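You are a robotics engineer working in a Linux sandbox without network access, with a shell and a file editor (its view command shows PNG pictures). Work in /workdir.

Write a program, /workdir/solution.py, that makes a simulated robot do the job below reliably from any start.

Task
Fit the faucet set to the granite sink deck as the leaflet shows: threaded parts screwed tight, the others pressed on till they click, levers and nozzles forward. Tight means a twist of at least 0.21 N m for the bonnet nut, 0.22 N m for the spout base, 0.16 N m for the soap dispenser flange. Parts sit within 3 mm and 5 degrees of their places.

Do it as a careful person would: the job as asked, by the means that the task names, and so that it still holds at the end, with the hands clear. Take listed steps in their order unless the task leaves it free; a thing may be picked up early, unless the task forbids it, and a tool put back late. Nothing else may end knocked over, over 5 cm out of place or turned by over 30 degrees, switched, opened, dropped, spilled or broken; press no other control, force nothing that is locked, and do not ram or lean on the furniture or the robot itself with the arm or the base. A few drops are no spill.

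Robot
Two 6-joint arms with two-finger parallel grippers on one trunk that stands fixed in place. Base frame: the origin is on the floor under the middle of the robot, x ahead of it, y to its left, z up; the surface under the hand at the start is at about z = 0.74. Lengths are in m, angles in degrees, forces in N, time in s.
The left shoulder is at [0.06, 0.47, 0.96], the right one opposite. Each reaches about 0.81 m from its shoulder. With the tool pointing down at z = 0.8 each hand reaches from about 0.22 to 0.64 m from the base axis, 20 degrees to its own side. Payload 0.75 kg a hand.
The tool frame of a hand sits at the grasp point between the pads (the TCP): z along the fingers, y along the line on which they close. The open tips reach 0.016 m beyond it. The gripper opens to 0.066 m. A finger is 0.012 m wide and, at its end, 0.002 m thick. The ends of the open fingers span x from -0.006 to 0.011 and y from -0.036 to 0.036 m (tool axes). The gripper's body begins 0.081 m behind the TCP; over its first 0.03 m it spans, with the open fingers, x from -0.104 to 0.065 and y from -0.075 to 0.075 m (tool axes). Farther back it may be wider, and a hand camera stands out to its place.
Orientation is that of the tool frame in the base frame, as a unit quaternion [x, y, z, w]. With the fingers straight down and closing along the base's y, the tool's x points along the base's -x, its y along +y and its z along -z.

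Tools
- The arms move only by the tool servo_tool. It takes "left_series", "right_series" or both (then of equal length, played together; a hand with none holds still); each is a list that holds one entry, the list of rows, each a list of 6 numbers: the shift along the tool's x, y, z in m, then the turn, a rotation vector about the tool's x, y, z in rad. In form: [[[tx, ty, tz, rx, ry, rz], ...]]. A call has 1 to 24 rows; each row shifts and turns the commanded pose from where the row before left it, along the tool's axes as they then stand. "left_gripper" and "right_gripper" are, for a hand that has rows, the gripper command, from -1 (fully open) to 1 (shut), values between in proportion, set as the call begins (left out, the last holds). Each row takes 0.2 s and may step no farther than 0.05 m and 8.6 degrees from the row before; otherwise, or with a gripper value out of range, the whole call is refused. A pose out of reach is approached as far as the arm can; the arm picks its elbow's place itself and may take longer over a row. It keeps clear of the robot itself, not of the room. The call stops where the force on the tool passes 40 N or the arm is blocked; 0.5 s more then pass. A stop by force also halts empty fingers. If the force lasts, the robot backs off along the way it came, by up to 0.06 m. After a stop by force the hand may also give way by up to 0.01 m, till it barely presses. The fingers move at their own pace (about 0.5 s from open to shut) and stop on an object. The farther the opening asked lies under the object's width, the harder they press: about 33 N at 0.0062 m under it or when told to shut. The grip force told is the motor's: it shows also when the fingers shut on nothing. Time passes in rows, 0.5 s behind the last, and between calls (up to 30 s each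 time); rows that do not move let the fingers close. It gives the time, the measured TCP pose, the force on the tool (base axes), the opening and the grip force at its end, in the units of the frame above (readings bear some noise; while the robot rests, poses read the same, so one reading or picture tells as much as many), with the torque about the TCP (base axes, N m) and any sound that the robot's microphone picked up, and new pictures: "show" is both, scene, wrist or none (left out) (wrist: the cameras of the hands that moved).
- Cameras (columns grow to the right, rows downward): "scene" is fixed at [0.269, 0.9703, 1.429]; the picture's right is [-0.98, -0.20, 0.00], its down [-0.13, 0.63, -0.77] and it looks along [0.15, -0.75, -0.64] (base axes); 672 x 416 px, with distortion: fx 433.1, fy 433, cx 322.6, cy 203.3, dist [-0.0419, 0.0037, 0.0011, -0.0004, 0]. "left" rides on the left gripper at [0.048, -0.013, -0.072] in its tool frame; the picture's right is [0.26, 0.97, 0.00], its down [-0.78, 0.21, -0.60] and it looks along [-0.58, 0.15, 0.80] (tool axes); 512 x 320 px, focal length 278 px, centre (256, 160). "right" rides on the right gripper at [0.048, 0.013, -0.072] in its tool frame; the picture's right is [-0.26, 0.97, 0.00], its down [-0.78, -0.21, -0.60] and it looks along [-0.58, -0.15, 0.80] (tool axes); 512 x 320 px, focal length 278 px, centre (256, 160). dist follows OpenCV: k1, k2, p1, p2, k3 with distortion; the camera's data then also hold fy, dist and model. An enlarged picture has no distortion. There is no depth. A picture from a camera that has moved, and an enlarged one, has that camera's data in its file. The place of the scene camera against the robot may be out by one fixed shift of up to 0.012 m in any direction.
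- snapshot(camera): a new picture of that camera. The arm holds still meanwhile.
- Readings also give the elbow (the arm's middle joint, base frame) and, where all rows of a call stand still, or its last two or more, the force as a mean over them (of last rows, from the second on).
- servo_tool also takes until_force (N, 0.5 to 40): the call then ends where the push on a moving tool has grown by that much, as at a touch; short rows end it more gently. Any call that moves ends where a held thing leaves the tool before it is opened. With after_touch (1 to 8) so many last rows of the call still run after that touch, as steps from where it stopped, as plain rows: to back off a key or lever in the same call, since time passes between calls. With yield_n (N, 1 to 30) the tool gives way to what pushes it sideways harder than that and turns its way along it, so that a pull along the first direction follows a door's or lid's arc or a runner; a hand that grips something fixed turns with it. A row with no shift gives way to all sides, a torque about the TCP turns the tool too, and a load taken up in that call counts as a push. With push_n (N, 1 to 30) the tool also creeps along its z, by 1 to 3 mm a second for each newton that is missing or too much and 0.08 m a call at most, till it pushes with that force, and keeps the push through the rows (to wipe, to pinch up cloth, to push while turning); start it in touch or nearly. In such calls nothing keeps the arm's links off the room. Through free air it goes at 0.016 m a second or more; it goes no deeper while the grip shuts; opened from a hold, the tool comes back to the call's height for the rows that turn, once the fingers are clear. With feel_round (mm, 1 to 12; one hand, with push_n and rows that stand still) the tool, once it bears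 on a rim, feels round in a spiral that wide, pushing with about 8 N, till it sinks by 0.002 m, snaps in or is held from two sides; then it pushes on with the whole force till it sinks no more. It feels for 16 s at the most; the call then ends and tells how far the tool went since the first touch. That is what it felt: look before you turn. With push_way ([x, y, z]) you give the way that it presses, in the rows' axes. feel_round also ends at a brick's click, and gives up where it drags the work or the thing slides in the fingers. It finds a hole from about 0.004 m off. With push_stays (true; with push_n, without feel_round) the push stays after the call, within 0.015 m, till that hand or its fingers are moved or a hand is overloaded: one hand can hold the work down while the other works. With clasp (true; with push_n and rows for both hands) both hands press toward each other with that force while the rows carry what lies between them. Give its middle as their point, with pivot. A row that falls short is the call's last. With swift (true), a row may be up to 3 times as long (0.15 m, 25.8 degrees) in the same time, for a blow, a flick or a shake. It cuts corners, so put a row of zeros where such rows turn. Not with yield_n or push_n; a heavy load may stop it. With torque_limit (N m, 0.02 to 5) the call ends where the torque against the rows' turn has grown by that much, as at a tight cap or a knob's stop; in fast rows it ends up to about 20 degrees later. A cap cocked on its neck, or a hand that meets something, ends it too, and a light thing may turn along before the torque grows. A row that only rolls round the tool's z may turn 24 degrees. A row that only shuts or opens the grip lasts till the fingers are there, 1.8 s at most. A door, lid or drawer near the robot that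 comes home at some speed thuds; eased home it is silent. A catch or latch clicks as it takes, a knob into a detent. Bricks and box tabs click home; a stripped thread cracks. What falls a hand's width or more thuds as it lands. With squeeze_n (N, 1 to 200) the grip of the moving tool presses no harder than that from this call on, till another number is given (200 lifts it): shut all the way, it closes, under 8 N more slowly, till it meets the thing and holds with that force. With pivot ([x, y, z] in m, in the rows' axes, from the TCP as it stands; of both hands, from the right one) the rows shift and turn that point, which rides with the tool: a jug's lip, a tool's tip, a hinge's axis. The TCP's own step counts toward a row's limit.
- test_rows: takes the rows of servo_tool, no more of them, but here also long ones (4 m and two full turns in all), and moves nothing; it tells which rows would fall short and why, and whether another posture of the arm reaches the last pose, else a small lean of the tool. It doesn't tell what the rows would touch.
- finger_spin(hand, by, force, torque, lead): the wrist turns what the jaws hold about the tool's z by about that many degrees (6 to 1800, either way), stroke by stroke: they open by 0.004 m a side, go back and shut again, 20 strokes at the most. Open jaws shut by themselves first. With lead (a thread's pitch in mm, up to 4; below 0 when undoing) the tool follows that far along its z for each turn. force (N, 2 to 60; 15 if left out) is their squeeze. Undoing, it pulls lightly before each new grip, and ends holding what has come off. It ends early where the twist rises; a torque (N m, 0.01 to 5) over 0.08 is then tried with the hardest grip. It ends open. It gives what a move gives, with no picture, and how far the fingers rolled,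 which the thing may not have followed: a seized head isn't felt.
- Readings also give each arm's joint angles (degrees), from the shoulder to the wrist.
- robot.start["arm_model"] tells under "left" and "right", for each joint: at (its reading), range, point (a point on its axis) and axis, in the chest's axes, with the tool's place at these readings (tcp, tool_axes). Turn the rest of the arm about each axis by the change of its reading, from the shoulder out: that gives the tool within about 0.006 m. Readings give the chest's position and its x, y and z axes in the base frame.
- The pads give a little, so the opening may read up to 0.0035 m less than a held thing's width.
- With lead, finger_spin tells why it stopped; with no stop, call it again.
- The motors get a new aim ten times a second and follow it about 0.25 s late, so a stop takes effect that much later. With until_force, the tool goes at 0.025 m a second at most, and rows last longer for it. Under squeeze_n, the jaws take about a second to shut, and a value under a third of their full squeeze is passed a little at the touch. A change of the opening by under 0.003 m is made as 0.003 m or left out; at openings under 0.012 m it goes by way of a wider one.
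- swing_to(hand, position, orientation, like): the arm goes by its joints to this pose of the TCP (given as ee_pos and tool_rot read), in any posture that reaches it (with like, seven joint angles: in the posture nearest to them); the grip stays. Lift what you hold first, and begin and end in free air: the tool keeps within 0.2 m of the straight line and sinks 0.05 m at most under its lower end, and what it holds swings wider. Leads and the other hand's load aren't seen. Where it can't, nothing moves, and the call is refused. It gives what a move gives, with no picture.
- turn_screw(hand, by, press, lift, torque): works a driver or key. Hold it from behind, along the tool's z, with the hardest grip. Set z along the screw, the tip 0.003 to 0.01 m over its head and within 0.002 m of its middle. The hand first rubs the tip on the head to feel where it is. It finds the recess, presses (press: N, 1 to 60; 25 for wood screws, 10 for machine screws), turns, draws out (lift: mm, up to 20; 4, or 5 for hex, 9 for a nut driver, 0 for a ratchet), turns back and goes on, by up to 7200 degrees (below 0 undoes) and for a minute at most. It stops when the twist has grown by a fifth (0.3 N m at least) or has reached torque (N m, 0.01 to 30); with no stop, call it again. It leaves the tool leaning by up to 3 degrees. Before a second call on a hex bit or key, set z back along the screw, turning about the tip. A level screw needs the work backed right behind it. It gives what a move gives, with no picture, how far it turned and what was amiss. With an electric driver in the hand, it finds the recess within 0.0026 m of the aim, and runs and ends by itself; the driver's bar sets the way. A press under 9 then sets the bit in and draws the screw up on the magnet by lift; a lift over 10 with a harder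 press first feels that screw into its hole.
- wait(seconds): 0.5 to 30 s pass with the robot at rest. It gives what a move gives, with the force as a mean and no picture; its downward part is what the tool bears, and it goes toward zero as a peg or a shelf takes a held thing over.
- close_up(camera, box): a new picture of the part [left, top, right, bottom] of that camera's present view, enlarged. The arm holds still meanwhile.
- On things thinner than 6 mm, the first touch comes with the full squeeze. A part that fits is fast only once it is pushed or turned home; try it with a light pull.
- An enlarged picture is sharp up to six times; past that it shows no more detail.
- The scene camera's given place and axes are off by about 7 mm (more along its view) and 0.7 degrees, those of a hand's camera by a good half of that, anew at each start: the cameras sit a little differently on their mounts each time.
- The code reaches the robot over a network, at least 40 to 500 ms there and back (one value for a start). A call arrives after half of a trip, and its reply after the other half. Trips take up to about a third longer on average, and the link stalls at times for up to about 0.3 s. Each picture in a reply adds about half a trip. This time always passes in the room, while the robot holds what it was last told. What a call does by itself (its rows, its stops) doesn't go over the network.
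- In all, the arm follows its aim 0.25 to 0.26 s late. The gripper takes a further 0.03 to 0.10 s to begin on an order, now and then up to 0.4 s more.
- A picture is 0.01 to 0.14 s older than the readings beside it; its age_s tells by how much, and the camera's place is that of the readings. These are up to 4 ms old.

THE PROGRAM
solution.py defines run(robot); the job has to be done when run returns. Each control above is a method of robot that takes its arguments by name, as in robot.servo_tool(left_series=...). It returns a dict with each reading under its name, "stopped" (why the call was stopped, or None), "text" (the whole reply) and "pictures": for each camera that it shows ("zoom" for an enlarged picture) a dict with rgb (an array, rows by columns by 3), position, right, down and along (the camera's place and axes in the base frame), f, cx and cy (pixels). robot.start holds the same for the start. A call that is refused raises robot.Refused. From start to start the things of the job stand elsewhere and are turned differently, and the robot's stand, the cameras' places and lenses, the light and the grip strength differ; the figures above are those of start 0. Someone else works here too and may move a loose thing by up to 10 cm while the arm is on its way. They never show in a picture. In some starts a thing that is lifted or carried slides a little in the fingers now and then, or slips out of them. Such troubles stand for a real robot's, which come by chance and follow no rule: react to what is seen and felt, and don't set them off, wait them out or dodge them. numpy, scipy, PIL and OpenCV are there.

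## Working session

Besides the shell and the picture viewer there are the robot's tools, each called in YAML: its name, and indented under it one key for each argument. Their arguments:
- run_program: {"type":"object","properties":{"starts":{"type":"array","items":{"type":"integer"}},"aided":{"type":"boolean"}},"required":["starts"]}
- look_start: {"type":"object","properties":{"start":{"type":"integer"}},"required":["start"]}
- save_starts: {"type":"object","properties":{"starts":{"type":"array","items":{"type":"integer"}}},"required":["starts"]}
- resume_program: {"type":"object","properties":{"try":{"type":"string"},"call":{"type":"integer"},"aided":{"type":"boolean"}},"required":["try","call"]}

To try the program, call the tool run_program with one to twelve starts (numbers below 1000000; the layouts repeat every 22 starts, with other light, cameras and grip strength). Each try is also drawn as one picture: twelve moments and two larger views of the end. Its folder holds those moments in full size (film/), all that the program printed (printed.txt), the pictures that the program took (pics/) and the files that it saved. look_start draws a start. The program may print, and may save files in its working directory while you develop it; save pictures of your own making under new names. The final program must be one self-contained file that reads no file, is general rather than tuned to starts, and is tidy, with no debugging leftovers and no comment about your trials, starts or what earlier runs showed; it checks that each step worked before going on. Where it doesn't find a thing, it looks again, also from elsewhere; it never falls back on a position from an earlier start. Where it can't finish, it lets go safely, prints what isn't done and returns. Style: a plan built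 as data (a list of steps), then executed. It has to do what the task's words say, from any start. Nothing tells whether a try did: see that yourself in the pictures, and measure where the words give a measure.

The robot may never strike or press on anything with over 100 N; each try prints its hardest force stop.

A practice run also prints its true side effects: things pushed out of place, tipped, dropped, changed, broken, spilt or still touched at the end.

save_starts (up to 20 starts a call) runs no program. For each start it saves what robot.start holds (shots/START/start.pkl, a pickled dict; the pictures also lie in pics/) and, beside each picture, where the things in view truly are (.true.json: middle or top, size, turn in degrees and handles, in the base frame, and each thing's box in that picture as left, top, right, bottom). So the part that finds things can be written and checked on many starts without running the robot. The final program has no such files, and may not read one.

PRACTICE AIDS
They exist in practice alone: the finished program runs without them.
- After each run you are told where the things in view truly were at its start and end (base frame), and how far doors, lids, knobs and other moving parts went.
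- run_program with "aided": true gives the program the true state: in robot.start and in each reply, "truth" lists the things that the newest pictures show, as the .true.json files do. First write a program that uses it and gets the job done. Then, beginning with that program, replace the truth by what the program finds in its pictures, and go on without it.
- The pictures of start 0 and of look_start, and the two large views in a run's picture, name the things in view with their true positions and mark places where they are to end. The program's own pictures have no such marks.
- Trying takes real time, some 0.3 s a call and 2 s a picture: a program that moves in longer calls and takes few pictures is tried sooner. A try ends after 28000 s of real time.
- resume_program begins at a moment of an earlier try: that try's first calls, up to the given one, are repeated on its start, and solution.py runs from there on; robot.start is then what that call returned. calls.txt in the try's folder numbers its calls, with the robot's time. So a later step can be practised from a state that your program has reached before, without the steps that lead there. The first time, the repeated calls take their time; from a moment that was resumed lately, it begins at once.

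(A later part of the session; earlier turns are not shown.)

```bash
cd /workdir; cat src/15_shapes.py src/20_view.py src/25_tmp.py
```

```text
# ---------------------------------------------------------------- shape models

def lathe(*profile, sides=48, pose=np.eye(4)):
    """Rings of a body of revolution (a prism, with few sides) and the finish between each two of them.

    The profile lists (radius, height) in mm, outward from the bottom and then up. A word among
    them names the finish from there on.
    """
    corners, finishes, finish = [], [], None
    for item in profile:
        if isinstance(item, str):
            finish = item
        else:
            corners.append(item)
            finishes.append(finish)
    radius, height = np.array(corners, float).T[..., None] * MM
    angles = (np.arange(sides) + 0.5) * 2 * math.pi / sides
    radius = radius / (math.cos(math.pi / sides) if sides < 8 else 1)
    return apply(pose, np.stack([radius * np.cos(angles), radius * np.sin(angles), height + 0 * angles], -1)), finishes[1:]


def block(finish, x, y, z):
    """A box between the given limits (mm)."""
    stretch = np.diag([(x[1] - x[0]) / 2, (y[1] - y[0]) / 2, 1, 1])
    return lathe(finish, (0, z[0]), (1, z[0]), (1, z[1]), (0, z[1]), sides=4,
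                 pose=shift(np.mean(x) * MM, np.mean(y) * MM) @ stretch)


def tube(finish, radius, path):
    """A round tube along a path of (x, z) in mm."""
    path = np.array(path, float)
    along = np.gradient(path, axis=0)
    frames = shift(path[:, 0] * MM, 0, path[:, 1] * MM) @ turn(1, np.arctan2(along[:, 0], along[:, 1]))
    rings = apply(frames, lathe(finish, (radius, 0))[0][0])
    ends = np.broadcast_to(frames[[0, -1], None, :3, 3], rings[:2].shape)
    return np.concatenate([ends[:1], rings, ends[1:]]), [finish] * (len(path) + 1)


def sideways(height, rise=0.0):
    """Pose for a branch that leaves the axis forward at a height (mm), rising by so many degrees."""
    return shift(z=height * MM) @ turn(1, (90 - rise) * DEG)


class Shape:
    """Edges, surface and volume of a thing made of several solids."""

    def __init__(self, *solids):
        corners = np.vstack([rings.reshape(-1, 3) for rings, _ in solids])
        self.low, self.high = corners.min(0), corners.max(0)
        self.middle, self.radius = (self.low + self.high) / 2, np.linalg.norm(self.high - self.low) / 2
        self.cell = max(0.8 * MM, self.radius / 110)
        self.spacing = 2.5 * self.cell
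        edges, faces = [], []
        for rings, finishes in solids:
            after, finishes = np.roll(rings, -1, 1), np.array(finishes)
            normals = unit(np.cross(after[1:] - rings[:-1], rings[1:] - after[:-1]))
            painted = finishes[1:] != finishes[:-1]
            for k in range(len(finishes)):
                edges.append(self.sample_edges(rings[k], rings[k + 1], normals[k], np.roll(normals[k], 1, 0), False))
                faces.append(self.sample_faces(rings[k:k + 2], after[k:k + 2], normals[k], finishes[k]))
                if k:
                    edges.append(self.sample_edges(rings[k], after[k], normals[k - 1], normals[k], painted[k - 1]))
        self.points, self.tangents, self.sides, self.sharp = map(np.concatenate, zip(*edges))
        surface, normals, finishes = map(np.concatenate, zip(*faces))
        cells = self.cells(surface)
        self.solid = np.zeros(cells.max(0) + 2, bool)
        self.solid[tuple(cells.T)] = True
        self.solid = ndimage.binary_fill_holes(self.solid)
        kept = np.unique(cells // 2, axis=0, return_index=True)[1]
        self.surface, self.normals, self.finishes = surface[kept], normals[kept], finishes[kept]

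    def sample_edges(self, starts, ends, one_side, other_side, painted):
        """Points along mesh edges, their directions, the normals on both sides, and which are always drawn."""
        steps = np.linalg.norm(ends - starts, axis=1) / self.spacing
        joined = np.allclose(starts[1:], ends[:-1])
        counts = np.diff(np.rint(np.cumsum(steps)), prepend=0) if joined else np.ceil(steps - 0.3)
        edge = np.repeat(np.arange(len(starts)), counts.astype(int))
        share = (np.arange(len(edge)) - np.searchsorted(edge, edge) + 0.5) / counts[edge]
        sharp = painted | ((one_side * other_side).sum(1) < math.cos(22 * DEG))
        return (starts[edge] + share[:, None] * (ends - starts)[edge], unit(ends - starts)[edge],
                np.stack([one_side, other_side], 1)[edge], sharp[edge])

    def sample_faces(self, firsts, seconds, normals, finish):
        def shares(lengths):
            return np.linspace(0, 1, int(np.linalg.norm(lengths, axis=-1).max() / self.cell * 1.2) + 2)[:, None, None, None]

        rims = firsts + shares(seconds - firsts) * (seconds - firsts)
        points = rims[:, 0] + shares(rims[:, 1] - rims[:, 0]) * (rims[:, 1] - rims[:, 0])
        return points.reshape(-1, 3), np.broadcast_to(normals, points.shape).reshape(-1, 3), np.full(points.size // 3, finish)

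    def cells(self, points):
        return np.floor((points - self.low) / self.cell + 1.5).astype(int)

    def hides(self, points, eye):
        """Which of the points lie behind or in this shape, as seen from the eye (all in its own frame)."""
        ways = eye - points + 1e-9
        limits = np.sort((np.array([self.low, self.high])[:, None] - points) / ways, 0)
        enter, leave = np.maximum(limits[0].max(1), 0), np.minimum(limits[1].min(1), 1)
        hidden = enter < leave
        shares = np.linspace(enter[hidden], leave[hidden], 40)[..., None]
        cells = self.cells(points[hidden] + shares * ways[hidden])
        hidden[hidden] = self.solid[cells[..., 0], cells[..., 1], cells[..., 2]].any(0)
        return hidden

    def outline(self, eye):
        """Indices of the edge points that are seen as edges from the eye."""
        facing = (self.sides @ unit(eye - self.points)[..., None])[..., 0] > 0
        drawn = np.flatnonzero(np.where(self.sharp, facing.any(1), facing[:, 0] != facing[:, 1]))
        return drawn[~self.hides(self.points[drawn] + 1.6 * self.cell * unit(self.sides[drawn].sum(1)), eye)]


class Group:
    """Several (shape, pose) that are matched to pictures as one."""

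    def __init__(self, members):
        self.members = members
        self.points = np.vstack([apply(pose, shape.points) for shape, pose in members])
        self.tangents = np.vstack([shape.tangents @ pose[:3, :3].T for shape, pose in members])
        self.firsts = np.cumsum([0] + [len(shape.points) for shape, _ in members])
        self.middle = (self.points.min(0) + self.points.max(0)) / 2

    def outline(self, eye):
        eyes = [apply(inverse(pose), eye[None])[0] for _, pose in self.members]
        drawn = np.concatenate([first + shape.outline(local) for first, (shape, _), local in zip(self.firsts, self.members, eyes)])
        for first, last, (shape, pose), local in zip(self.firsts, self.firsts[1:], self.members, eyes):
            points = self.points[drawn] + 3 * shape.cell * unit(eye - self.points[drawn])
            drawn = drawn[((drawn >= first) & (drawn < last)) | ~shape.hides(apply(inverse(pose), points), local)]
        return drawn


def cartridge(colour):
    return Shape(lathe(colour, (0, 0), (6.8, 0), (8, 2), (8, 21), "brass", (11.5, 21), (11.5, 24), (6.3, 24), colour,
                       (6.3, 34.3), (5.2, 36), (4, 36), "brass", (4, 54.6), (2.9, 56), (0, 56)))


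def lever(colour):
    return Shape(lathe("chrome", (0, 18), (4.5, 18), (4.5, 0), (15, 0), (15, 4.6), (14, 7.9), colour, (13.9, 12.3), "chrome",
                       (13.5, 30.2), (11.9, 32), (4.5, 32), (4.5, 23), (0, 23)),
                 lathe("chrome", (0, 10), (5.7, 10), (5.7, 20), (4.8, 21), "white", (7, 58), (3.5, 64), (0, 64), pose=sideways(18, 4)))


def button(colour):
    return Shape(lathe(colour, (0, 0), (3, 0), (4, 1.5), (4, 8), (11, 8), (11, 16.2), (9.8, 17.6), (0, 19)))


def stud(radius, height, ring=None):
    foot = [ring, (0, 0), (15.8, 0), (15.8, 1), (radius, 1), "brass"] if ring else ["brass", (0, 0), (radius, 0)]
    return Shape(lathe(*foot, (radius, height - 1.6), (radius - 0.9, height), (radius - 3, height), (radius - 3, 2), (0, 2)))


def build_shapes():
    """All shapes stand on z = 0 with levers and nozzles along +x; the deck has its top at z = 0."""
    bend = [(56 - 56 * math.cos(a), 133.5 + 56 * math.sin(a)) for a in np.linspace(0, math.pi, 19)]
    grooves = [item for z in (13, 18, 23) for item in ((20.5, z), "black", (20.5, z + 2), "chrome")]
    return {
        "deck": Shape(block("stone", (-45, 45), (-240, 240), (-30, 0)), block("stone", (-55, 55), (-178, -142), (-66, -30)),
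                      block("stone", (-55, 55), (142, 178), (-66, -30))),
        "air gap body": Shape(lathe("white", (0, 0), (15, 0), (15, 32), (13.8, 34), (11.8, 34), (11.8, 20), (5.1, 20),
                                    (5.1, 32), (3.4, 32), (3.4, 20), (0, 20))),
        "hot valve": stud(12, 22, "red"), "cold valve": stud(12, 22, "blue"), "spout stud": stud(13, 25), "soap stud": stud(10, 15),
        "sprayer hole": Shape(lathe("stone", (17, 0), (15, 0), (15, -30), (17, -30))),
        "tray": Shape(block("wood", (-124, 124), (-48, 48), (0, 38))),
        "stand": Shape(block("wood", (-124, 124), (-43.5, 43.5), (0, 38))),
        "gasket": Shape(lathe("black", (20, 0), (26, 0), (26, 3), (14, 3), (14, 0), (20, 0))),
        "red cartridge": cartridge("red"), "blue cartridge": cartridge("blue"),
        "hot lever": lever("red"), "cold lever": lever("blue"), "red button": button("red"), "blue button": button("blue"),
        "spout base": Shape(lathe("chrome", (13.5, 12), (13.5, 0), (26, 0), (26, 3.6), (20, 9), (18, 11.5), (18, 33.7), (15.1, 40),
                                  (11.6, 40), (10, 37.5), (10, 26), (13.5, 26), (13.5, 12))),
        "nut": Shape(lathe("brass", (12, 0), (16, 0), (16, 14.5), (14.5, 16), (9, 16), sides=6),
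                     lathe("brass", (12, 16), (7, 16), (7, 12), (13, 12), (13, 0), (14, 0))),
        "escutcheon": Shape(lathe("chrome", (20, 15), (20, 0), (25.8, 0), (25.8, 2.6), (23.1, 6), (22.5, 29), (18, 35.8), (7, 36),
                                  (7, 32.4), (20, 28), (20, 15))),
        "cap": Shape(lathe("white", (0, 12), (15.7, 12), (15.7, 0), (17.7, 0), (17.7, 14.8), (16.7, 16), (0, 16))),
        "cover": Shape(lathe("chrome", (0, 50), (18.5, 50), (18.5, 0), (20.5, 0), *grooves, (20.5, 51), (19.8, 53.4), (18.2, 55.2),
                             (16, 56.4), (9, 57.7), (0, 58))),
        "flange": Shape(lathe("chrome", (10.5, 8), (10.5, 0), (21, 0), (21, 2.8), (16.3, 7.4), (15, 21.8), (12.9, 24), (7.7, 24),
                              (6.7, 22), (6.7, 16), (10.5, 16), (10.5, 8))),
        "holder": Shape(lathe("black", (10.5, 20), (10.5, 0), (12, 0), (14, 2.5), (14, 14), (21.7, 14), (21.7, 17), (17, 21), (15.4, 40),
                              (11.7, 40), (10.7, 38), (10.5, 20))),
        "pump": Shape(lathe("white", (0, 0), (2.6, 0), (2.6, 16), (6, 22), (6, 52), (11, 52), (11, 61), (3.5, 61), (3.5, 77),
                            (2.6, 78), (0, 78))),
        "pump head": Shape(lathe("chrome", (0, 12), (4, 12), (4, 0), (11.5, 0), (11.5, 20), (9.8, 21.7), (0, 22.5)),
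                           tube("chrome", 3.5, [(9, 17.5), (40, 19.3), (44, 19), (47, 17.6), (54, 14)])),
        "sprayer": Shape(lathe("black", (0, 0), (8, 0), (10, 3), (10, 30), "chrome", (12.5, 30), (11.7, 52), (13.3, 85), (13, 106),
                               (11, 109), (0, 111)),
                         lathe("chrome", (0, 0), (10, 0), (13.3, 27), "black", (13, 29), (0, 29), pose=sideways(96.5, -7)),
                         block("black", (-19, -10), (-5, 5), (60, 104))),
        "spout": Shape(lathe("brass", (0, 0), (7.5, 0), (9, 2.5), (9, 30), "chrome", (13.4, 30), (13.4, 36), (10, 41), (0, 41)),
                       tube("chrome", 10, [(0, 39), (0, 124), *bend, (112, 124), (112, 115)]),
                       lathe("chrome", (0, 104), (11.4, 104), (11.4, 120), (0, 120), pose=shift(x=112 * MM))),
    }
# ---------------------------------------------------------------- pictures and self-calibration

# Unknown errors of one arm and their likely size: joint offsets, sag under load, play, camera shift and turn.
ERROR_SPREAD = np.r_[np.array([3, 3, 3, 4, 4, 4]) * DEG, np.array([1e-3, 0.1, 0.1, 0.2, 0.2, 1e-3]) * DEG,
                     np.array([1e-3, 0.1, 1e-3, 0.1, 0.1, 0.1]) * DEG, [3 * MM] * 3, [0.5 * DEG] * 3]

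# One finger as convex pieces in the tool frame, from levels of (z, least x, greatest x, thickness) in mm.
FINGER_LEVELS = [(16.5, -2, 8, 2), (0, -9, 12, 8), (-35, -23, 20, 19), (-47, -28, 27, 24), (-58, -27, 21, 26)]
FINGER = [np.array([(x, y, z) for z, low, high, thickness in pair for x in (low, high) for y in (0, thickness)]) * MM
          for pair in zip(FINGER_LEVELS, FINGER_LEVELS[1:])]


class View:
    """A picture from a hand camera, with the camera's true place."""

    def __init__(self, arm, picture):
        self.arm, self.read, self.gap = arm, arm.read.copy(), arm.gap
        self.rgb = np.ascontiguousarray(picture["rgb"])
        self.focal = picture["f"]
        self.centre = np.array([picture["cx"], picture["cy"]]) - 0.5
        self.size = np.array(self.rgb.shape[1::-1])
        given = shift(*picture["position"])
        given[:3, :3] = Rotation.from_matrix(np.array([picture[k] for k in ("right", "down", "along")]).T).as_matrix()
        self.mount = inverse(arm.chain(self.read)[-1]) @ given
        self.locate()
        self.clear = self.free_of_fingers()

    def locate(self):
        """Places the camera by the arm's present calibration."""
        self.q = self.read + self.arm.reading_error(self.read)
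        self.tool = self.arm.chain(self.q)[-1]
        self.pose = self.tool @ self.mount @ from_step(self.arm.errors[18:])
        self.eye = self.pose[:3, 3]

    def project(self, points):
        """Pixels and depths of points."""
        local = (points - self.eye) @ self.pose[:3, :3]
        depth = np.maximum(local[..., 2], 1e-3)
        return local[..., :2] / depth[..., None] * self.focal + self.centre, depth

    def rays(self, pixels):
        flat = (pixels - self.centre) / self.focal
        return np.concatenate([flat, np.ones_like(flat[..., :1])], -1) @ self.pose[:3, :3].T

    def within(self, frame):
        """This view with its camera placed in another frame."""
        moved = copy.copy(self)
        moved.pose = inverse(frame) @ self.pose
        moved.eye = moved.pose[:3, 3]
        return moved

    def enlarged(self, points):
        """A close-up of the points, taken from the same place."""
        pixels = np.clip(self.project(points)[0], 0, self.size)
        half = np.maximum(np.ptp(pixels, axis=0) / self.size * 0.55 + 0.03, 1 / 12).max() * self.size
        if half[0] > 0.36 * self.size[0]:
            return self
        middle = np.clip((pixels.min(0) + pixels.max(0)) / 2, half, self.size - half)
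        box = np.rint(np.r_[middle - half, middle + half]).astype(int).tolist()
        return View(self.arm, self.arm.robot.close_up(camera=self.arm.name, box=box)["pictures"]["zoom"])

    def free_of_fingers(self):
        mask = np.ones(self.rgb.shape[:2], np.uint8)
        for side, piece in itertools.product((1, -1), FINGER):
            corners = (piece + [0, self.gap / 2, 0]) * [1, side, 1]
            pixels = np.clip(self.project(apply(self.tool, corners))[0], -2e4, 2e4)
            cv2.fillConvexPoly(mask, cv2.convexHull(pixels.astype(np.int32)), 0)
        return cv2.erode(mask, np.ones((1, int(self.focal / 25)), np.uint8), borderValue=1) & cv2.erode(
            mask, np.ones((int(self.focal / 25), 1), np.uint8), borderValue=1)

    def shows(self, points, others=()):
        """Which points are in the picture, with no finger and none of the other (shape, pose) in front."""
        pixels = np.rint(self.project(points)[0])
        seen = ((pixels >= 3) & (pixels < self.size - 3)).all(-1)
        seen[seen] = self.clear[tuple(pixels[seen].astype(int).T[::-1])]
        for shape, pose in others:
            if seen.any():
                local = inverse(pose)
                seen[seen] = ~shape.hides(apply(local, points[seen] + 2.5 * MM * unit(self.eye - points[seen])),
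                                          apply(local, self.eye[None])[0])
        return seen

    def sensitivity(self):
        """Shift and turn of the camera for a unit of each error of its arm (6 x errors)."""
        pivots, axes, _ = self.arm.axes(self.q)
        joints = np.vstack([np.cross(axes, self.eye - pivots).T, axes.T])
        loads = self.arm.loads(self.read)
        return np.hstack([joints, joints * loads, joints * np.tanh(loads / 0.05), np.kron(np.eye(2), self.pose[:3, :3])])


class Calibration:
    """Finds the errors of both arms by bundle adjustment of the features that their pictures share."""

    def __init__(self, arms):
        self.arms, self.views, self.features, self.links = arms, [], [], []
        self.sift = cv2.SIFT_create(900, contrastThreshold=0.02, enable_precise_upscale=True)
        self.points = np.zeros((0, 3))

    def add(self, view):
        spots, marks = self.sift.detectAndCompute(cv2.cvtColor(view.rgb, cv2.COLOR_RGB2GRAY), view.clear)
        if len(spots) < 20:
            return
        flat = (np.array([spot.pt for spot in spots]) - view.centre) / view.focal
        marks = np.sqrt(marks / marks.sum(1, keepdims=True))
        for index, (other, (other_flat, other_marks)) in enumerate(zip(self.views, self.features)):
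            if view.pose[:3, 2] @ other.pose[:3, 2] < 0.6 or np.linalg.norm(view.eye - other.eye) > 0.4:
                continue
            likeness = marks @ other_marks.T
            best = likeness.argmax(1)
            first, second = np.sqrt(np.maximum(2 + 2 * np.partition(-likeness, 1, axis=1)[:, :2], 0)).T
            mine = np.flatnonzero((first < 0.78 * second) & (likeness.argmax(0)[best] == np.arange(len(best))))
            if len(mine) < 14:
                continue
            _, agree = cv2.findEssentialMat(flat[mine], other_flat[best[mine]], np.eye(3), cv2.RANSAC, 0.999, 0.8 / view.focal)
            if agree is not None and agree.sum() >= 12:
                self.links += [((len(self.views), a), (index, best[a])) for a in mine[agree[:, 0] > 0]]
        self.views.append(view)
        self.features.append((flat, marks))

    def tracks(self):
        """Lists of (view, feature) that show one point."""
        groups = {}
        for a, b in self.links:
            first, second = groups.setdefault(a, [a]), groups.setdefault(b, [b])
            if first is not second:
                first += second
                groups.update((member, first) for member in second)
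        return [group for member, group in groups.items()
                if member == group[0] and len({view for view, _ in group}) == len(group) >= 3]

    def adjust(self, rounds=40):
        """Returns the number of sightings that agree to a pixel."""
        tracks = self.tracks()
        if not tracks:
            return 0
        seen_in = np.array([view for track in tracks for view, _ in track])
        point_of = np.repeat(np.arange(len(tracks)), [len(track) for track in tracks])
        flat = np.array([self.features[view][0][feature] for track in tracks for view, feature in track])
        focal, count, points = self.views[0].focal, len(ERROR_SPREAD), None
        stiffness = np.tile(ERROR_SPREAD, 2) ** -2.0

        def per_point(values):
            return np.add.reduceat(values, np.flatnonzero(np.diff(point_of, prepend=-1)))

        for step in range(rounds):
            poses = np.array([view.pose for view in self.views])[seen_in]
            eyes, axes = poses[:, :3, 3], poses[:, :3, :3]
            if points is None:
                rays = (axes @ np.c_[flat, np.ones(len(flat))][..., None])[..., 0]
                reach = np.clip((TABLE + 0.04 - eyes[:, 2]) / np.minimum(rays[:, 2], -0.2), 0.1, 0.6)
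                points = per_point(eyes + rays * reach[:, None]) / np.bincount(point_of)[:, None]
            offsets = points[point_of] - eyes
            local = (offsets[:, None] @ axes)[:, 0]
            depth = np.maximum(local[:, 2:], 0.03)
            miss = (local[:, :2] / depth - flat) * focal
            distance = np.linalg.norm(miss, axis=1)
            weight = 1 / np.hypot(1, distance / max(0.6, 30 * 0.8 ** step))
            by_point = (np.swapaxes(axes[:, :, :2], 1, 2) - (local[:, :2] / depth)[..., None] * axes[:, None, :, 2])
            by_point *= (focal * weight / depth[:, 0])[:, None, None]
            by_camera = np.concatenate([-by_point, np.cross(by_point, offsets[:, None])], 2)
            effects = np.zeros((len(self.views), 6, 2 * count))
            for effect, view in zip(effects, self.views):
                first = self.arms.index(view.arm) * count
                effect[:, first:first + count] = view.sensitivity()
            by_error = by_camera @ effects[seen_in]
            miss *= weight[:, None]
            across = np.swapaxes(by_point, 1, 2)
            softness = np.linalg.inv(per_point(across @ by_point) + np.eye(3) * (1 + 1e3 * 0.7 ** step))
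            coupling, pull = per_point(across @ by_error), per_point(across @ miss[..., None])
            rows, carried = by_error.reshape(-1, 2 * count), (softness @ coupling).reshape(-1, 2 * count)
            errors = np.concatenate([arm.errors for arm in self.arms])
            change = -np.linalg.solve(rows.T @ rows - coupling.reshape(-1, 2 * count).T @ carried + np.diag(stiffness),
                                      rows.T @ miss.ravel() - carried.T @ pull.ravel() + stiffness * errors)
            points = points - (softness @ (pull + coupling @ change[:, None]))[..., 0]
            for arm, values in zip(self.arms, (errors + change).reshape(2, count)):
                arm.errors = values
            for view in self.views:
                view.locate()
        self.points = points[per_point(1 * (distance < 1)) >= 3]
        return int((distance < 1).sum())
TABLE=0.74
```

```bash
cd /workdir; cat src/30_fit.py src/40_scene.py src/50_grasp.py
```

```text
# ---------------------------------------------------------------- fitting shapes to pictures

def gradients(rgb):
    """Colour gradients along the columns and rows, and the strength at which an edge stands out of the grain."""
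    smooth = np.sqrt(cv2.GaussianBlur(rgb.astype(np.float32), (0, 0), 0.7) + 6)
    along_x, along_y = cv2.Sobel(smooth, cv2.CV_32F, 1, 0, scale=1 / 8), cv2.Sobel(smooth, cv2.CV_32F, 0, 1, scale=1 / 8)
    return along_x, along_y, 0.08 + 2 * float(np.percentile(np.sqrt((along_x ** 2 + along_y ** 2).sum(2)), 25))


def edge_field(along_x, along_y, floor):
    """Edge strength from 0 to 1 as complex numbers that point at twice the angle of the edge's normal."""
    xx, yy, xy = (along_x ** 2).sum(2), (along_y ** 2).sum(2), (along_x * along_y).sum(2)
    return np.dstack([xx - yy, 2 * xy]) / (xx + yy + floor ** 2)[..., None]


def look_up(image, pixels):
    """Interpolates an image at an array of pixels (rows x columns x 2)."""
    return cv2.remap(image, pixels.astype(np.float32), None, cv2.INTER_LINEAR)


class Sighting:
    """The edges of a shape that a view shows, and the picture around them at about grain metres a pixel."""

    def __init__(self, shape, pose, view, grain, others=(), margin=8):
        self.view = view
        index = shape.outline(apply(inverse(pose), view.eye[None])[0])
        seen = index[view.shows(apply(pose, shape.points[index]), others)]
        self.share = len(seen) / len(index) if len(seen) >= 12 else 0
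        if not self.share:
            return
        seen = seen[::len(seen) // 500 + 1]
        self.local, self.tangents = shape.points[seen], shape.tangents[seen]
        pixels, depth = view.project(apply(pose, self.local))
        self.scale = min(1, np.median(depth) / view.focal / grain)
        self.grain = np.median(depth) / view.focal / self.scale
        self.corner = np.maximum(pixels.min(0) - margin / self.scale, 0).astype(int)
        right, bottom = (pixels.max(0) + margin / self.scale).astype(int)
        crop = view.rgb[self.corner[1]:bottom, self.corner[0]:right]
        self.gradients = gradients(cv2.resize(crop, None, fx=self.scale, fy=self.scale, interpolation=cv2.INTER_AREA))

    def pixels(self, points):
        return (self.view.project(points)[0] - self.corner + 0.5) * self.scale - 0.5

    def place(self, poses):
        """Points, pixels and image normals of the edges."""
        points = apply(poses, self.local)
        pixels = self.pixels(points)
        along = unit(self.pixels(apply(poses, self.local + 0.1 * MM * self.tangents)) - pixels)
        return points, pixels, along[..., ::-1] * [1, -1]

    def rate(self, poses):
        """How well the edges match at each of many poses."""
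        _, pixels, normals = self.place(poses)
        found = look_up(cv2.GaussianBlur(edge_field(*self.gradients), (0, 0), 0.7), pixels)
        return (found[..., 0] * (normals[..., 0] ** 2 - normals[..., 1] ** 2) + found[..., 1] * 2 * normals.prod(-1)).mean(-1)

    def search(self, pose, frame):
        """Edges of the picture within 5 pixels across each edge point (offsets and strengths), and how a
        step of the pose in the frame moves the points that way."""
        points, pixels, normals = self.place(pose)
        offsets = np.arange(-5, 5.1, 0.5)
        spots = pixels[:, None] + offsets[:, None] * normals[:, None]
        along_x, along_y = (look_up(image, spots) for image in self.gradients[:2])
        nx, ny = normals.T[..., None, None]
        across = np.linalg.norm(along_x * nx + along_y * ny, axis=2)
        before, here, after = across[:, :-2], across[:, 1:-1], across[:, 2:]
        peak = (here > before) & (here >= after)
        offsets = offsets[1:-1] + peak * 0.25 * (before - after) / np.minimum(before - 2 * here + after, -1e-9)
        strength = peak * np.maximum(here - 2 * np.linalg.norm(along_y * nx - along_x * ny, axis=2)[:, 1:-1], 0) ** 2
        moves = np.concatenate([np.broadcast_to(frame[:3, None, :3].transpose(2, 1, 0), (3,) + points.shape),
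                                np.cross(frame[:3, :3].T[:, None], points - frame[:3, 3])])
        effect = ((self.pixels(points + 1e-5 * moves) - pixels) * normals).sum(-1).T / 1e-5
        return offsets, strength / (strength + self.gradients[2] ** 2), effect


def sightings(shape, pose, views, grain, others=(), margin=8):
    found = [Sighting(shape, pose, view, grain, others, margin) for view in views]
    return [sighting for sighting in found if sighting.share]


def refine(shape, pose, views, spread, frame=None, others=(), grains=(1.2, 0.6, 0.3)):
    """Fits a pose to the views and returns it with the share of its edges that were found.

    The spread gives the likely shift (mm) and turn (degrees) of the pose along the frame's axes.
    """
    frame = shift(*apply(pose, shape.middle[None])[0]) if frame is None else frame
    stiffness = (np.array(spread) * np.repeat([MM, DEG], 3)) ** -2.0
    start, step, score = inverse(frame) @ pose, np.zeros(6), 0.0
    for grain in grains:
        seen = sightings(shape, pose, views, grain * MM, others)
        if not seen:
            return pose, 0.0
        for widths in ((2.5, 1.8, 1.3, 1.0), (1.0, 0.8, 0.7)):
            offsets, strength, effect = map(np.concatenate, zip(*[sighting.search(pose, frame) for sighting in seen]))
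            trust = np.concatenate([np.full(len(s.local), 40 * math.sqrt(s.share) / len(s.local) / (0.1 + (0.15 * MM / s.grain) ** 2))
                                    for s in seen])
            change = np.zeros(6)
            for width in widths:
                match = strength * np.exp(-0.5 * ((offsets - (effect @ change)[:, None]) / width) ** 2)
                weights = match * (trust / (match.sum(1) + 0.15))[:, None]
                change = np.linalg.solve(effect.T * weights.sum(1) @ effect + np.diag(stiffness),
                                         effect.T @ (weights * offsets).sum(1) - stiffness * step)
            step += change
            pose = frame @ from_step(step) @ start
        if grain >= 0.6:
            score = np.average(match.max(1), weights=trust)
    return pose, score
# ---------------------------------------------------------------- what is where

@dataclass(eq=False)
class Thing:
    kind: str
    shape: Shape
    pose: np.ndarray
    loose: bool = False

    @property
    def middle(self):
        return apply(self.pose, self.shape.middle[None])[0]


def thinned(points, spacing):
    return points[np.unique(np.floor(points / spacing), axis=0, return_index=True)[1]]


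class Hand:
    """Points on the gripper, each with the index of the margin that it has to keep from things."""

    def __init__(self):
        grid = np.stack(np.meshgrid(*[np.linspace(0, 1, 24)] * 3), -1).reshape(-1, 3)
        u, v, w = grid[((grid == 0) | (grid == 1)).any(1)].T[..., None]
        finger = np.vstack([sum(share * ((1 - u) * ((1 - v) * level[0] + v * level[1]) + u * ((1 - v) * level[2] + v * level[3]))
                                for share, level in ((1 - w, piece[:4]), (w, piece[4:]))) for piece in FINGER])
        tip = np.vstack([FINGER[0][:4], thinned(finger[finger[:, 2] > -8 * MM], 3.5 * MM)])
        root = thinned(finger[finger[:, 2] <= -8 * MM], 8 * MM)
        boxes = [((-42, 16), (-78, 78), (-104, -68)), ((16, 62), (-26, 26), (-100, -66)),
                 ((-120, -42), (-30, 30), (-144, -95)), ((-42, 22), (-34, 34), (-230, -104))]
        self.finger = np.vstack([tip, root])
        self.body = np.vstack([thinned(Shape(block("", *box)).surface, 16 * MM) for box in boxes])
        self.margins = np.r_[np.tile(np.repeat([0, 1], [len(tip), len(root)]), 2), np.full(len(self.body), 2)]

    def points(self, gap):
        finger = self.finger + [0, gap / 2, 0]
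        return np.vstack([finger, finger * [1, -1, 1], self.body])


class Relief:
    """Height maps of the things on the table, grown by several margins."""

    CELL, CORNER, SIZE = 1.5 * MM, np.array([0.1, -0.85]), (620, 1160)
    MARGINS = np.array([1.5, 4.5, 9, 18]) * MM

    def __init__(self, table, things, clutter):
        self.table = table
        heights = np.zeros(self.SIZE, np.float32)
        for thing in things:
            points = apply(thing.pose, thing.shape.surface)
            np.maximum.at(heights, self.cells(points), points[:, 2])
        heights = cv2.morphologyEx(heights, cv2.MORPH_CLOSE, np.ones((5, 5)))
        rough = np.zeros_like(heights)
        np.maximum.at(rough, self.cells(clutter), clutter[:, 2])
        heights = np.maximum(heights, cv2.dilate(rough, np.ones((13, 13))))
        self.maps = np.array([margin + cv2.dilate(heights, cv2.getStructuringElement(
            cv2.MORPH_ELLIPSE, (2 * round(margin / self.CELL) + 1,) * 2)) for margin in self.MARGINS])

    def cells(self, points):
        cells = np.clip(((points[..., :2] - self.CORNER) / self.CELL).astype(int), 0, np.array(self.SIZE) - 1)
        return cells[..., 0], cells[..., 1]

    def touches(self, points, margins):
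        """Which points come closer to a thing than their margins."""
        return points[..., 2] < self.maps[(margins, *self.cells(points))]

    def crowding(self, points, margins):
        """For each set of points: infinite if it hits something, else growing as it comes near things."""
        lowest = (points[..., 2] - self.MARGINS[margins]).min(-1) + self.MARGINS[0] - self.table
        cost = 0.1 * np.sqrt(self.touches(points, margins + 1).sum(-1)) + np.maximum(1 - lowest / (2 * MM), 0)
        return np.where(self.touches(points, margins).any(-1) | (lowest < -0.5 * MM), np.inf, cost)


class Scene:
    def __init__(self):
        self.shapes, self.hand = build_shapes(), Hand()
        self.things, self.clutter, self.table = [], np.zeros((0, 3)), TABLE

    def add(self, kind, pose, loose=False):
        self.things.append(Thing(kind, self.shapes[kind], pose, loose))
        return self.things[-1]

    def first(self, kind):
        return next(thing for thing in self.things if thing.kind == kind)

    def relief(self, *without):
        return Relief(self.table, [thing for thing in self.things if thing not in without], self.clutter)

    def around(self, point, *without):
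        """(shape, pose) of the things that may hide a point."""
        return [(thing.shape, thing.pose) for thing in self.things
                if thing not in without and np.linalg.norm(thing.middle - point) < thing.shape.radius + 0.12]
# ---------------------------------------------------------------- grasps

SPINS = np.arange(0, 360, 10) * DEG
PITCHES = np.arange(-170, 181, 10) * DEG
STEEPEST = 62 * DEG


@dataclass(frozen=True)
class Grip:
    """A round or hexagonal stretch of a part that the fingers may close on (mm), along the z axis of place."""
    low: float
    high: float
    width: float
    opening: float = 0.0
    sides: int = 0
    place: tuple = (0.0, 0.0, 0.0)
    cost: float = 0.0

    @property
    def gap(self):
        return min((self.opening or self.width + 16) * MM, GRIP_OPEN)

    def poses(self):
        """Tool poses in the part's frame, by spin about the stretch and pitch from its top."""
        length, pitch = self.high - self.low, PITCHES
        pad_z = 16.5 - np.minimum(length / 2, 9 - 3 * np.sin(pitch) ** 2)
        pad_x = 3 + np.clip(2 * np.sin(2 * pitch), -1, 1) * max(0, 5 - length / 3)
        corners = (16.5 - pad_z) * -np.cos(pitch) - (np.array([[-2], [8]]) - pad_x) * np.sin(pitch)
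        middle = (self.low + self.high) / 2
        height = np.where(np.cos(pitch) > 0, np.maximum(middle, self.low - corners.min(0)), np.minimum(middle, self.high - corners.max(0)))
        x, z, lean = self.place
        return (shift(x * MM, 0, z * MM) @ turn(1, lean * DEG) @ turn(2, SPINS)[:, None]
                @ shift(z=height * MM) @ hand_down(0, pitch) @ shift(-pad_x * MM, 0, -pad_z * MM))


def on_bend(angle):
    """A grip on the gooseneck, so many degrees into its bend."""
    a = angle * DEG
    return Grip(-9, 9, 20, 40, place=(56 - 56 * math.cos(a), 133.5 + 56 * math.sin(a), angle), cost=(angle / 50) ** 2)


GRIPS = {
    "gasket": [Grip(-2, 5, 52, 66), Grip(0, 3, 52, 66, cost=1)],
    "cartridge": [Grip(27, 36, 12.6, 30)],
    "spout base": [Grip(14, 34, 36)],
    "nut": [Grip(2.5, 15, 32, sides=6)],
    "escutcheon": [Grip(10, 29, 45.5)],
    "lever": [Grip(14, 30, 27), Grip(20, 30, 27, cost=0.3)],
    "button": [Grip(10, 17, 22, 36)],
    "cap": [Grip(2.5, 15, 35.4)],
    "cover": [Grip(27, 51, 41)],
    "flange": [Grip(9, 22, 31)],
    "holder": [Grip(23, 40, 32)],
    "pump": [Grip(53.5, 61, 22, 32), Grip(62.5, 78, 7, 17, cost=0.3), Grip(30, 50, 12, 22, cost=0.3)],
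    "pump head": [Grip(3, 20, 23)],
    "sprayer": [Grip(34, 58, 24), Grip(60, 80, 25.5, cost=0.1), Grip(88, 106, 26, cost=0.2)],
    "spout": [Grip(50, 70, 20, 40), Grip(108, 128, 20, 40), on_bend(20), on_bend(40), on_bend(60)],
}
KEYED = ("lever", "pump head", "sprayer", "spout")


def family(kind):
    """The kind without its colour."""
    return kind.split(" ", 1)[1] if kind.startswith(("red ", "blue ", "hot ", "cold ")) else kind


class Grasps:
    """All the ways to hold one kind of part, as arrays by grip, spin and pitch."""

    def __init__(self, kind, shape, hand):
        self.hand, self.grips, self.keyed = hand, GRIPS[family(kind)], family(kind) in KEYED
        self.poses = np.array([grip.poses() for grip in self.grips])
        self.rests = rest_poses(shape, self.keyed)
        self.costs = np.zeros(self.poses.shape[:3])
        room = ndimage.distance_transform_edt(~np.pad(shape.solid, 14)) * shape.cell
        for grip, poses, costs in zip(self.grips, self.poses, self.costs):
            costs += grip.cost
            if grip.sides:
                costs[np.abs(wrap(SPINS, 2 * math.pi / grip.sides)) > DEG] = np.inf
            for gap, back in itertools.product(((grip.width + 7) * MM, grip.gap), (0, 15 * MM)):
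                cells = shape.cells(apply(poses if self.keyed else poses[:1], hand.points(gap) - [0, 0, back])) + 14
                free = room[tuple(np.moveaxis(np.clip(cells, 0, np.array(room.shape) - 1), -1, 0))]
                costs += np.where((free < np.array([0.5, 0.5, 6])[hand.margins] * MM).any(-1), np.inf, 0)

    def rate(self, arm, pose, relief, wanted=True, any_spin=False):
        """Cost of each grasp for a part at this pose: infinite where the arm can't take it and lift it."""
        costs = np.where(wanted, self.costs.min(1, keepdims=True) + 0 * self.poses[..., 0, 0] if any_spin else self.costs, np.inf)
        tools = pose @ self.poses
        costs[-tools[..., 2, 2] < math.cos(STEEPEST)] = np.inf
        for grip, grip_costs, grip_tools in zip(self.grips, costs, tools):
            index = np.isfinite(grip_costs)
            grip_costs[index] += posture_costs(arm, grip_tools[index])
            for gap in (grip.gap, grip.width * MM):
                index = np.isfinite(grip_costs)
                grip_costs[index] += relief.crowding(apply(grip_tools[index], self.hand.points(gap)), self.hand.margins) / 2
        return costs

    def shared(self, costs):
        """A round part may be turned in the hand at no cost, so any spin counts for all."""
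        return costs if self.keyed else np.broadcast_to(costs.min(1, keepdims=True), costs.shape)


def posture_costs(arm, tools):
    """Infinite where the arm can't stand at the tool pose and just above it; else low for an easy posture."""
    q, above = arm.solve(tools), arm.solve(shift(z=0.05) @ tools)
    wrist = tools[..., :3, 3] - arm.hand * tools[..., :3, 2]
    fine = arm.comfortable(q) & arm.comfortable(above) & (wrist[..., 0] > 0.16) & (np.abs(q[..., 3] - above[..., 3]) < 40 * DEG)
    bend = np.minimum(q[..., 2], above[..., 2]) - arm.crank
    cost = (((tools[..., 2, 0] + 0.35) / 0.6) ** 2 + (tools[..., 2, 1] / 0.5) ** 2 + (22 * DEG / bend) ** 3 + (20 * DEG / np.abs(q[..., 4])) ** 3
            + (q[..., 3] / (100 * DEG)) ** 4 + (q[..., 5] / (140 * DEG)) ** 4)
    return np.where(fine, cost, np.inf)


def rest_poses(shape, keyed):
    """The poses in which a shape can lie on the plane z = 0, with its middle over the origin."""
    weight = shape.low + (np.argwhere(shape.solid).mean(0) - 1) * shape.cell
    faces = ConvexHull(shape.points).equations
    if not keyed:
        faces = faces[(np.abs(faces[:, 1]) < 0.1) & (faces[:, 0] < 0.01)]
    heights, poses, taken = -(faces[:, :3] @ weight + faces[:, 3]), [], []
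    for index in np.argsort(heights):
        down = faces[index, :3]
        near = faces[:, :3] @ down > math.cos(14 * DEG)
        drops = ((shape.points[::5] - weight) @ unit(down + 0.06 * np.vstack([np.eye(3), -np.eye(3)])).T).max(0)
        if (heights[index] < min(heights[near].min(), drops.min() + 0.1 * MM, 6 * heights.min()) + 0.05 * MM
                and all(down @ other < math.cos(25 * DEG) for other in taken)):
            taken.append(down)
            pose = turn(1, math.acos(np.clip(-down[2], -1, 1)))
            pose = pose @ turn(2, -math.atan2(down[1], down[0])) if abs(down[2]) < 0.999 else pose
            middle = apply(pose, shape.middle[None])[0]
            poses.append(shift(-middle[0], -middle[1], -faces[index, 3]) @ pose)
    return poses
```

```bash
cd /workdir; cat src/60_route.py src/70_work.py src/80_fitter.py
```

```text
# ---------------------------------------------------------------- routes

@dataclass
class Move:
    """Take a part with this arm and grasp, and bring it to the pose."""
    cost: float
    arm: Arm = None
    grip: Grip = None
    grasp: np.ndarray = None
    pose: np.ndarray = None
    final: bool = False


def stroke_costs(costs, steps):
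    """Cost of starting at each spin and turning clockwise by so many steps of spin."""
    return np.mean([np.roll(costs, k, 1) for k in range(steps + 1)], 0)


class Router:
    """Chooses the arm and grasp that get a part to its goal, if need be by way of a free spot on the table."""

    def __init__(self, scene, arms):
        self.scene, self.arms, self.known = scene, arms, {}

    def grasps(self, thing):
        if thing.kind not in self.known:
            self.known[thing.kind] = Grasps(thing.kind, thing.shape, self.scene.hand)
        return self.known[thing.kind]

    def best(self, grasps, arm, taking, leaving, pose, final):
        """The cheapest move, given the costs of the grasps at both ends."""
        total = taking + grasps.shared(leaving)
        grip, spin, pitch = np.unravel_index(total.argmin(), total.shape)
        if not grasps.keyed:
            pose = pose @ turn(2, SPINS[leaving[grip, :, pitch].argmin()] - SPINS[spin])
        return Move(total.min(), arm, grasps.grips[grip], grasps.poses[grip, spin, pitch], pose, final)

    def spots(self, relief, radius):
        """Free places among the things on the table, the roomiest first."""
        area = ConvexHull(self.scene.area).equations
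        grid = np.stack(np.meshgrid(np.arange(0.27, 0.6, 0.006), np.arange(-0.5, 0.5, 0.006)), -1).reshape(-1, 2)
        grid = grid[(grid @ area[:, :2].T + area[:, 2] < -radius / 2).all(1)]
        room = cv2.distanceTransform((relief.maps[0] < relief.table).astype(np.uint8), cv2.DIST_L2, 5)[relief.cells(grid)] * relief.CELL
        spots = []
        for index in np.argsort(np.abs(grid[:, 1]) / 6 - np.minimum(room, radius + 0.04)):
            if room[index] > radius and all(np.linalg.norm(grid[index] - spot) > 0.045 for spot in spots):
                spots.append(grid[index])
        return spots[:24]

    def next_move(self, thing, goal, threaded=False):
        grasps, relief = self.grasps(thing), self.scene.relief(thing)
        taking = {arm: grasps.rate(arm, thing.pose, relief) for arm in self.arms}
        fitting = {arm: grasps.rate(arm, goal, relief, any_spin=not grasps.keyed) for arm in self.arms}
        if threaded:
            fitting = {arm: np.minimum(stroke_costs(costs, 6), stroke_costs(costs, 3) + 1.5) for arm, costs in fitting.items()}
        best = min((self.best(grasps, arm, taking[arm], fitting[arm], goal, True) for arm in self.arms), key=lambda move: move.cost)
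        takers = [arm for arm in self.arms if np.isfinite(taking[arm]).any()]
        fitters = [arm for arm in self.arms if np.isfinite(fitting[arm]).any()]
        if not takers or not fitters:
            raise Failed(f"no way to {'fit' if takers else 'take'} the {thing.kind}")
        detour = 2.5
        for spot in self.spots(relief, 0.02):
            for rest in grasps.rests:
                upright = rest[2, 2] > 0.99
                for yaw in SPINS[::3] if grasps.keyed or not upright else [0]:
                    if best.cost < detour + 1.5:
                        return best
                    pose = shift(*spot, relief.table) @ turn(2, yaw) @ rest
                    if relief.touches(apply(pose, thing.shape.surface[::7]), 2).any():
                        continue
                    for arm in takers:
                        wanted = np.isfinite(grasps.shared(taking[arm]))
                        move = self.best(grasps, arm, taking[arm], grasps.rate(arm, shift(z=2.5 * MM) @ pose, relief, wanted, not grasps.keyed), pose, False)
                        if move.cost + detour > best.cost:
                            continue
                        onward = min((grasps.rate(other, pose, relief, np.isfinite(grasps.shared(fitting[other])), upright and not grasps.keyed)
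                                      + grasps.shared(fitting[other])).min() for other in fitters)
                        progress = angle_between(thing.pose[:3, 2], UP) - angle_between(pose[:3, 2], UP)
                        move.cost += detour + min(onward, 30 - 5 * progress)
                        best = min(best, move, key=lambda option: option.cost)
        if not np.isfinite(best.cost):
            raise Failed(f"no way to bring the {thing.kind}")
        return best
# ---------------------------------------------------------------- handling parts

LIFTS = np.array([0, 25, 50, 90, 140, 200]) * MM


def raised(arm, tool, height):
    """A tool pose lifted by so much, and drawn towards the shoulder when it is lifted far."""
    inward = unit((arm.shoulder - tool[:3, 3]) * [1, 1, 0])
    return shift(*(height * UP + 0.6 * max(height - 0.05, 0) * inward)) @ tool


def corners(shape):
    return np.array(list(itertools.product(*zip(shape.low, shape.high))))


class Handler:
    """Moves one arm at a time, takes parts and lets go of them."""

    def __init__(self, robot):
        self.arms = [Arm(robot, "left"), Arm(robot, "right")]
        self.scene = Scene()
        self.router = Router(self.scene, self.arms)
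        self.arm = None
        self.load = self.hold = self.grip = None

    # -- getting about

    def use(self, arm):
        if self.arm not in (None, arm):
            self.travel(shift(0.22, 0.55 * self.arm.side, 1.12) @ hand_down(0, 0))
        self.arm = arm

    def clear(self, path, relief, margin=3):
        """Whether the hand and its load keep clear of all things along a path of joint vectors."""
        points = self.scene.hand.points(self.arm.gap)
        if self.load:
            points = np.vstack([points, apply(self.hold, thinned(self.load.shape.surface, 6 * MM))])
        points = apply(self.arm.chain(path)[-1], points)
        return (points[..., 2].min() > relief.table + relief.MARGINS[margin] and points[..., 0].min() > 0.02
                and not relief.touches(points, margin).any())

    def way_to(self, start, end, relief):
        """Via points that go up from the start, across and down to the end; None if there are none."""
        arm = self.arm
        ups, downs = ([q] + [arm.solve(raised(arm, arm.chain(q)[-1], lift), q) for lift in LIFTS[1:]] for q in (start, end))
        for i, j in sorted(itertools.product(range(len(LIFTS)), repeat=2), key=sum):
            if (all(arm.comfortable(q) for q in ups[1:i + 1] + downs[1:j + 1])
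                    and self.clear(np.linspace(ups[i], downs[j], 30), relief)):
                return ups[1:i + 1] + ups[i:i + 1] * (i > 0) + downs[j:j + 1] * (j > 0) + downs[j::-1]
        return None

    def travel(self, tool, **options):
        arm, relief = self.arm, self.scene.relief(self.load)
        end = arm.solve(tool)
        if np.isnan(end).any():
            raise Failed("out of reach")
        if not arm.aim_known:
            arm.swing(arm.goal)
        vias = self.way_to(arm.goal, end, relief)
        if vias is None:
            home = arm.solve(shift(0.3, 0.25 * arm.side, 1.1) @ hand_down(-0.5 * arm.side, 0.2))
            halves = self.way_to(arm.goal, home, relief), self.way_to(home, end, relief)
            if None in halves:
                raise Failed("no free way")
            vias = halves[0] + halves[1]
        arm.trim = np.zeros(3)
        arm.play(arm.legs(vias), **options)
        if arm.cut_short:
            raise Failed("the arm was stopped on its way")

    def close_view(self, shape, pose):
        return self.arm.view().enlarged(apply(pose, corners(shape)))

    # -- taking and letting go

    def take(self, thing, move):
        self.use(move.arm)
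        arm = self.arm
        arm.set_gap(move.grip.gap)
        self.travel(shift(z=0.025) @ thing.pose @ move.grasp @ shift(z=-0.035), show="wrist")
        view = self.close_view(thing.shape, thing.pose)
        pose, score = refine(thing.shape, thing.pose, [view], (3, 3, 1, 0.3, 0.3, 3), others=self.scene.around(thing.middle, thing))
        thing.pose = pose
        tool = thing.pose @ move.grasp
        arm.descend(tool)
        self.load, self.hold, self.grip = thing, inverse(arm.pose) @ thing.pose, move.grip
        arm.fingers(0)
        self.hold[1, 3] = inverse(move.grasp)[1, 3]
        arm.glide(shift(z=0.045) @ tool, step=0.008, show="wrist")
        self.measure_hold()

    def measure_hold(self):
        arm, shape = self.arm, self.load.shape
        view = self.close_view(shape, arm.pose @ self.hold)
        self.hold, score = refine(shape, self.hold, [view.within(view.tool)], (1.5, 0.5, 1.5, 1, 5, 1), frame=shift(3 * MM, 0, 9 * MM))
        return score

    def let_go(self, lift=0.045):
        arm = self.arm
        self.load.pose, self.load = arm.pose @ self.hold, None
        arm.fingers(self.grip.gap)
        arm.glide(shift(z=lift) @ arm.target, step=0.008)

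    def set_down(self, pose):
        tool = pose @ inverse(self.hold)
        self.travel(shift(z=0.03) @ tool)
        self.arm.descend(shift(z=-MM) @ tool)
        self.let_go()
# ---------------------------------------------------------------- fitting parts to the deck

STATIONS = {"air gap body": -200, "hot valve": -120, "spout stud": -40, "cold valve": 40, "sprayer hole": 120, "soap stud": 200}


@dataclass(frozen=True)
class Step:
    """A part, its station, and the heights over the deck (mm) where it is home and where it first meets its seat."""
    part: str
    station: str
    seat: float
    entry: float
    twist: float = 0.0


class Fitter(Handler):

    def home(self, step):
        return self.scene.first("deck").pose @ shift(0, STATIONS[step.station] * MM, step.seat * MM)

    def assembly(self):
        return Group([(thing.shape, thing.pose) for thing in self.scene.things
                      if not thing.loose and thing.kind not in ("tray", "stand")])

    def deck_error(self, view, point, others=()):
        """How the deck near a point lies against where it is thought to be, as this view shows it."""
        error, score = refine(self.assembly(), np.eye(4), [view], (2, 2, 2, 0.2, 0.2, 0.2), shift(*point), others)
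        return error

    def line_up(self, step, goal):
        """Brings the load over its seat, and returns the goal as seen from there."""
        arm = self.arm
        over = shift(z=(step.entry - step.seat) * MM)
        tool = over @ goal @ inverse(self.hold)
        back = unit(tool[:3, 0] * [1, 1, 0]) * (0.012 + 0.03 * math.sin(angle_between(tool[:3, 2], -UP)))
        self.travel(shift(*back + 0.024 * UP) @ tool, show="wrist")
        view = arm.view()
        self.measure_hold()
        goal = self.deck_error(view, (over @ goal)[:3, 3], [(self.load.shape, view.tool @ self.hold)]) @ goal
        arm.descend(shift(z=0.003) @ over @ goal @ inverse(self.hold), stops=(0.02, 0.009))
        return goal

    def sink(self, seat, height, **options):
        """Commands the tool down to a height above the seat. What the tool stays behind becomes a straight push."""
        arm = self.arm
        arm.learn_trim((0.6, 0.6, 0))
        level = max(height, arm.pose[2, 3] - seat[2, 3] - 0.005)
        arm.push = (level - height) / arm.give
        arm.glide(shift(z=level) @ seat, step=0.003, **options)
        return arm.pose[2, 3] - seat[2, 3]

    def press(self, seat, force):
        """Pushes straight down until the tool sinks no more under the force; returns its height over the seat."""
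        arm = self.arm
        height = now = arm.target[2, 3] - seat[2, 3]
        for _ in range(40):
            before, limit = now, now - 0.005 - force * arm.give
            height = max(height - 0.004 - min(arm.push, 4) * arm.give, limit)
            now = self.sink(seat, height)
            if arm.cut_short or height == limit and before - now < 0.4 * MM:
                break
        arm.push = 0
        arm.glide(shift(z=now - MM) @ seat)
        return now
```

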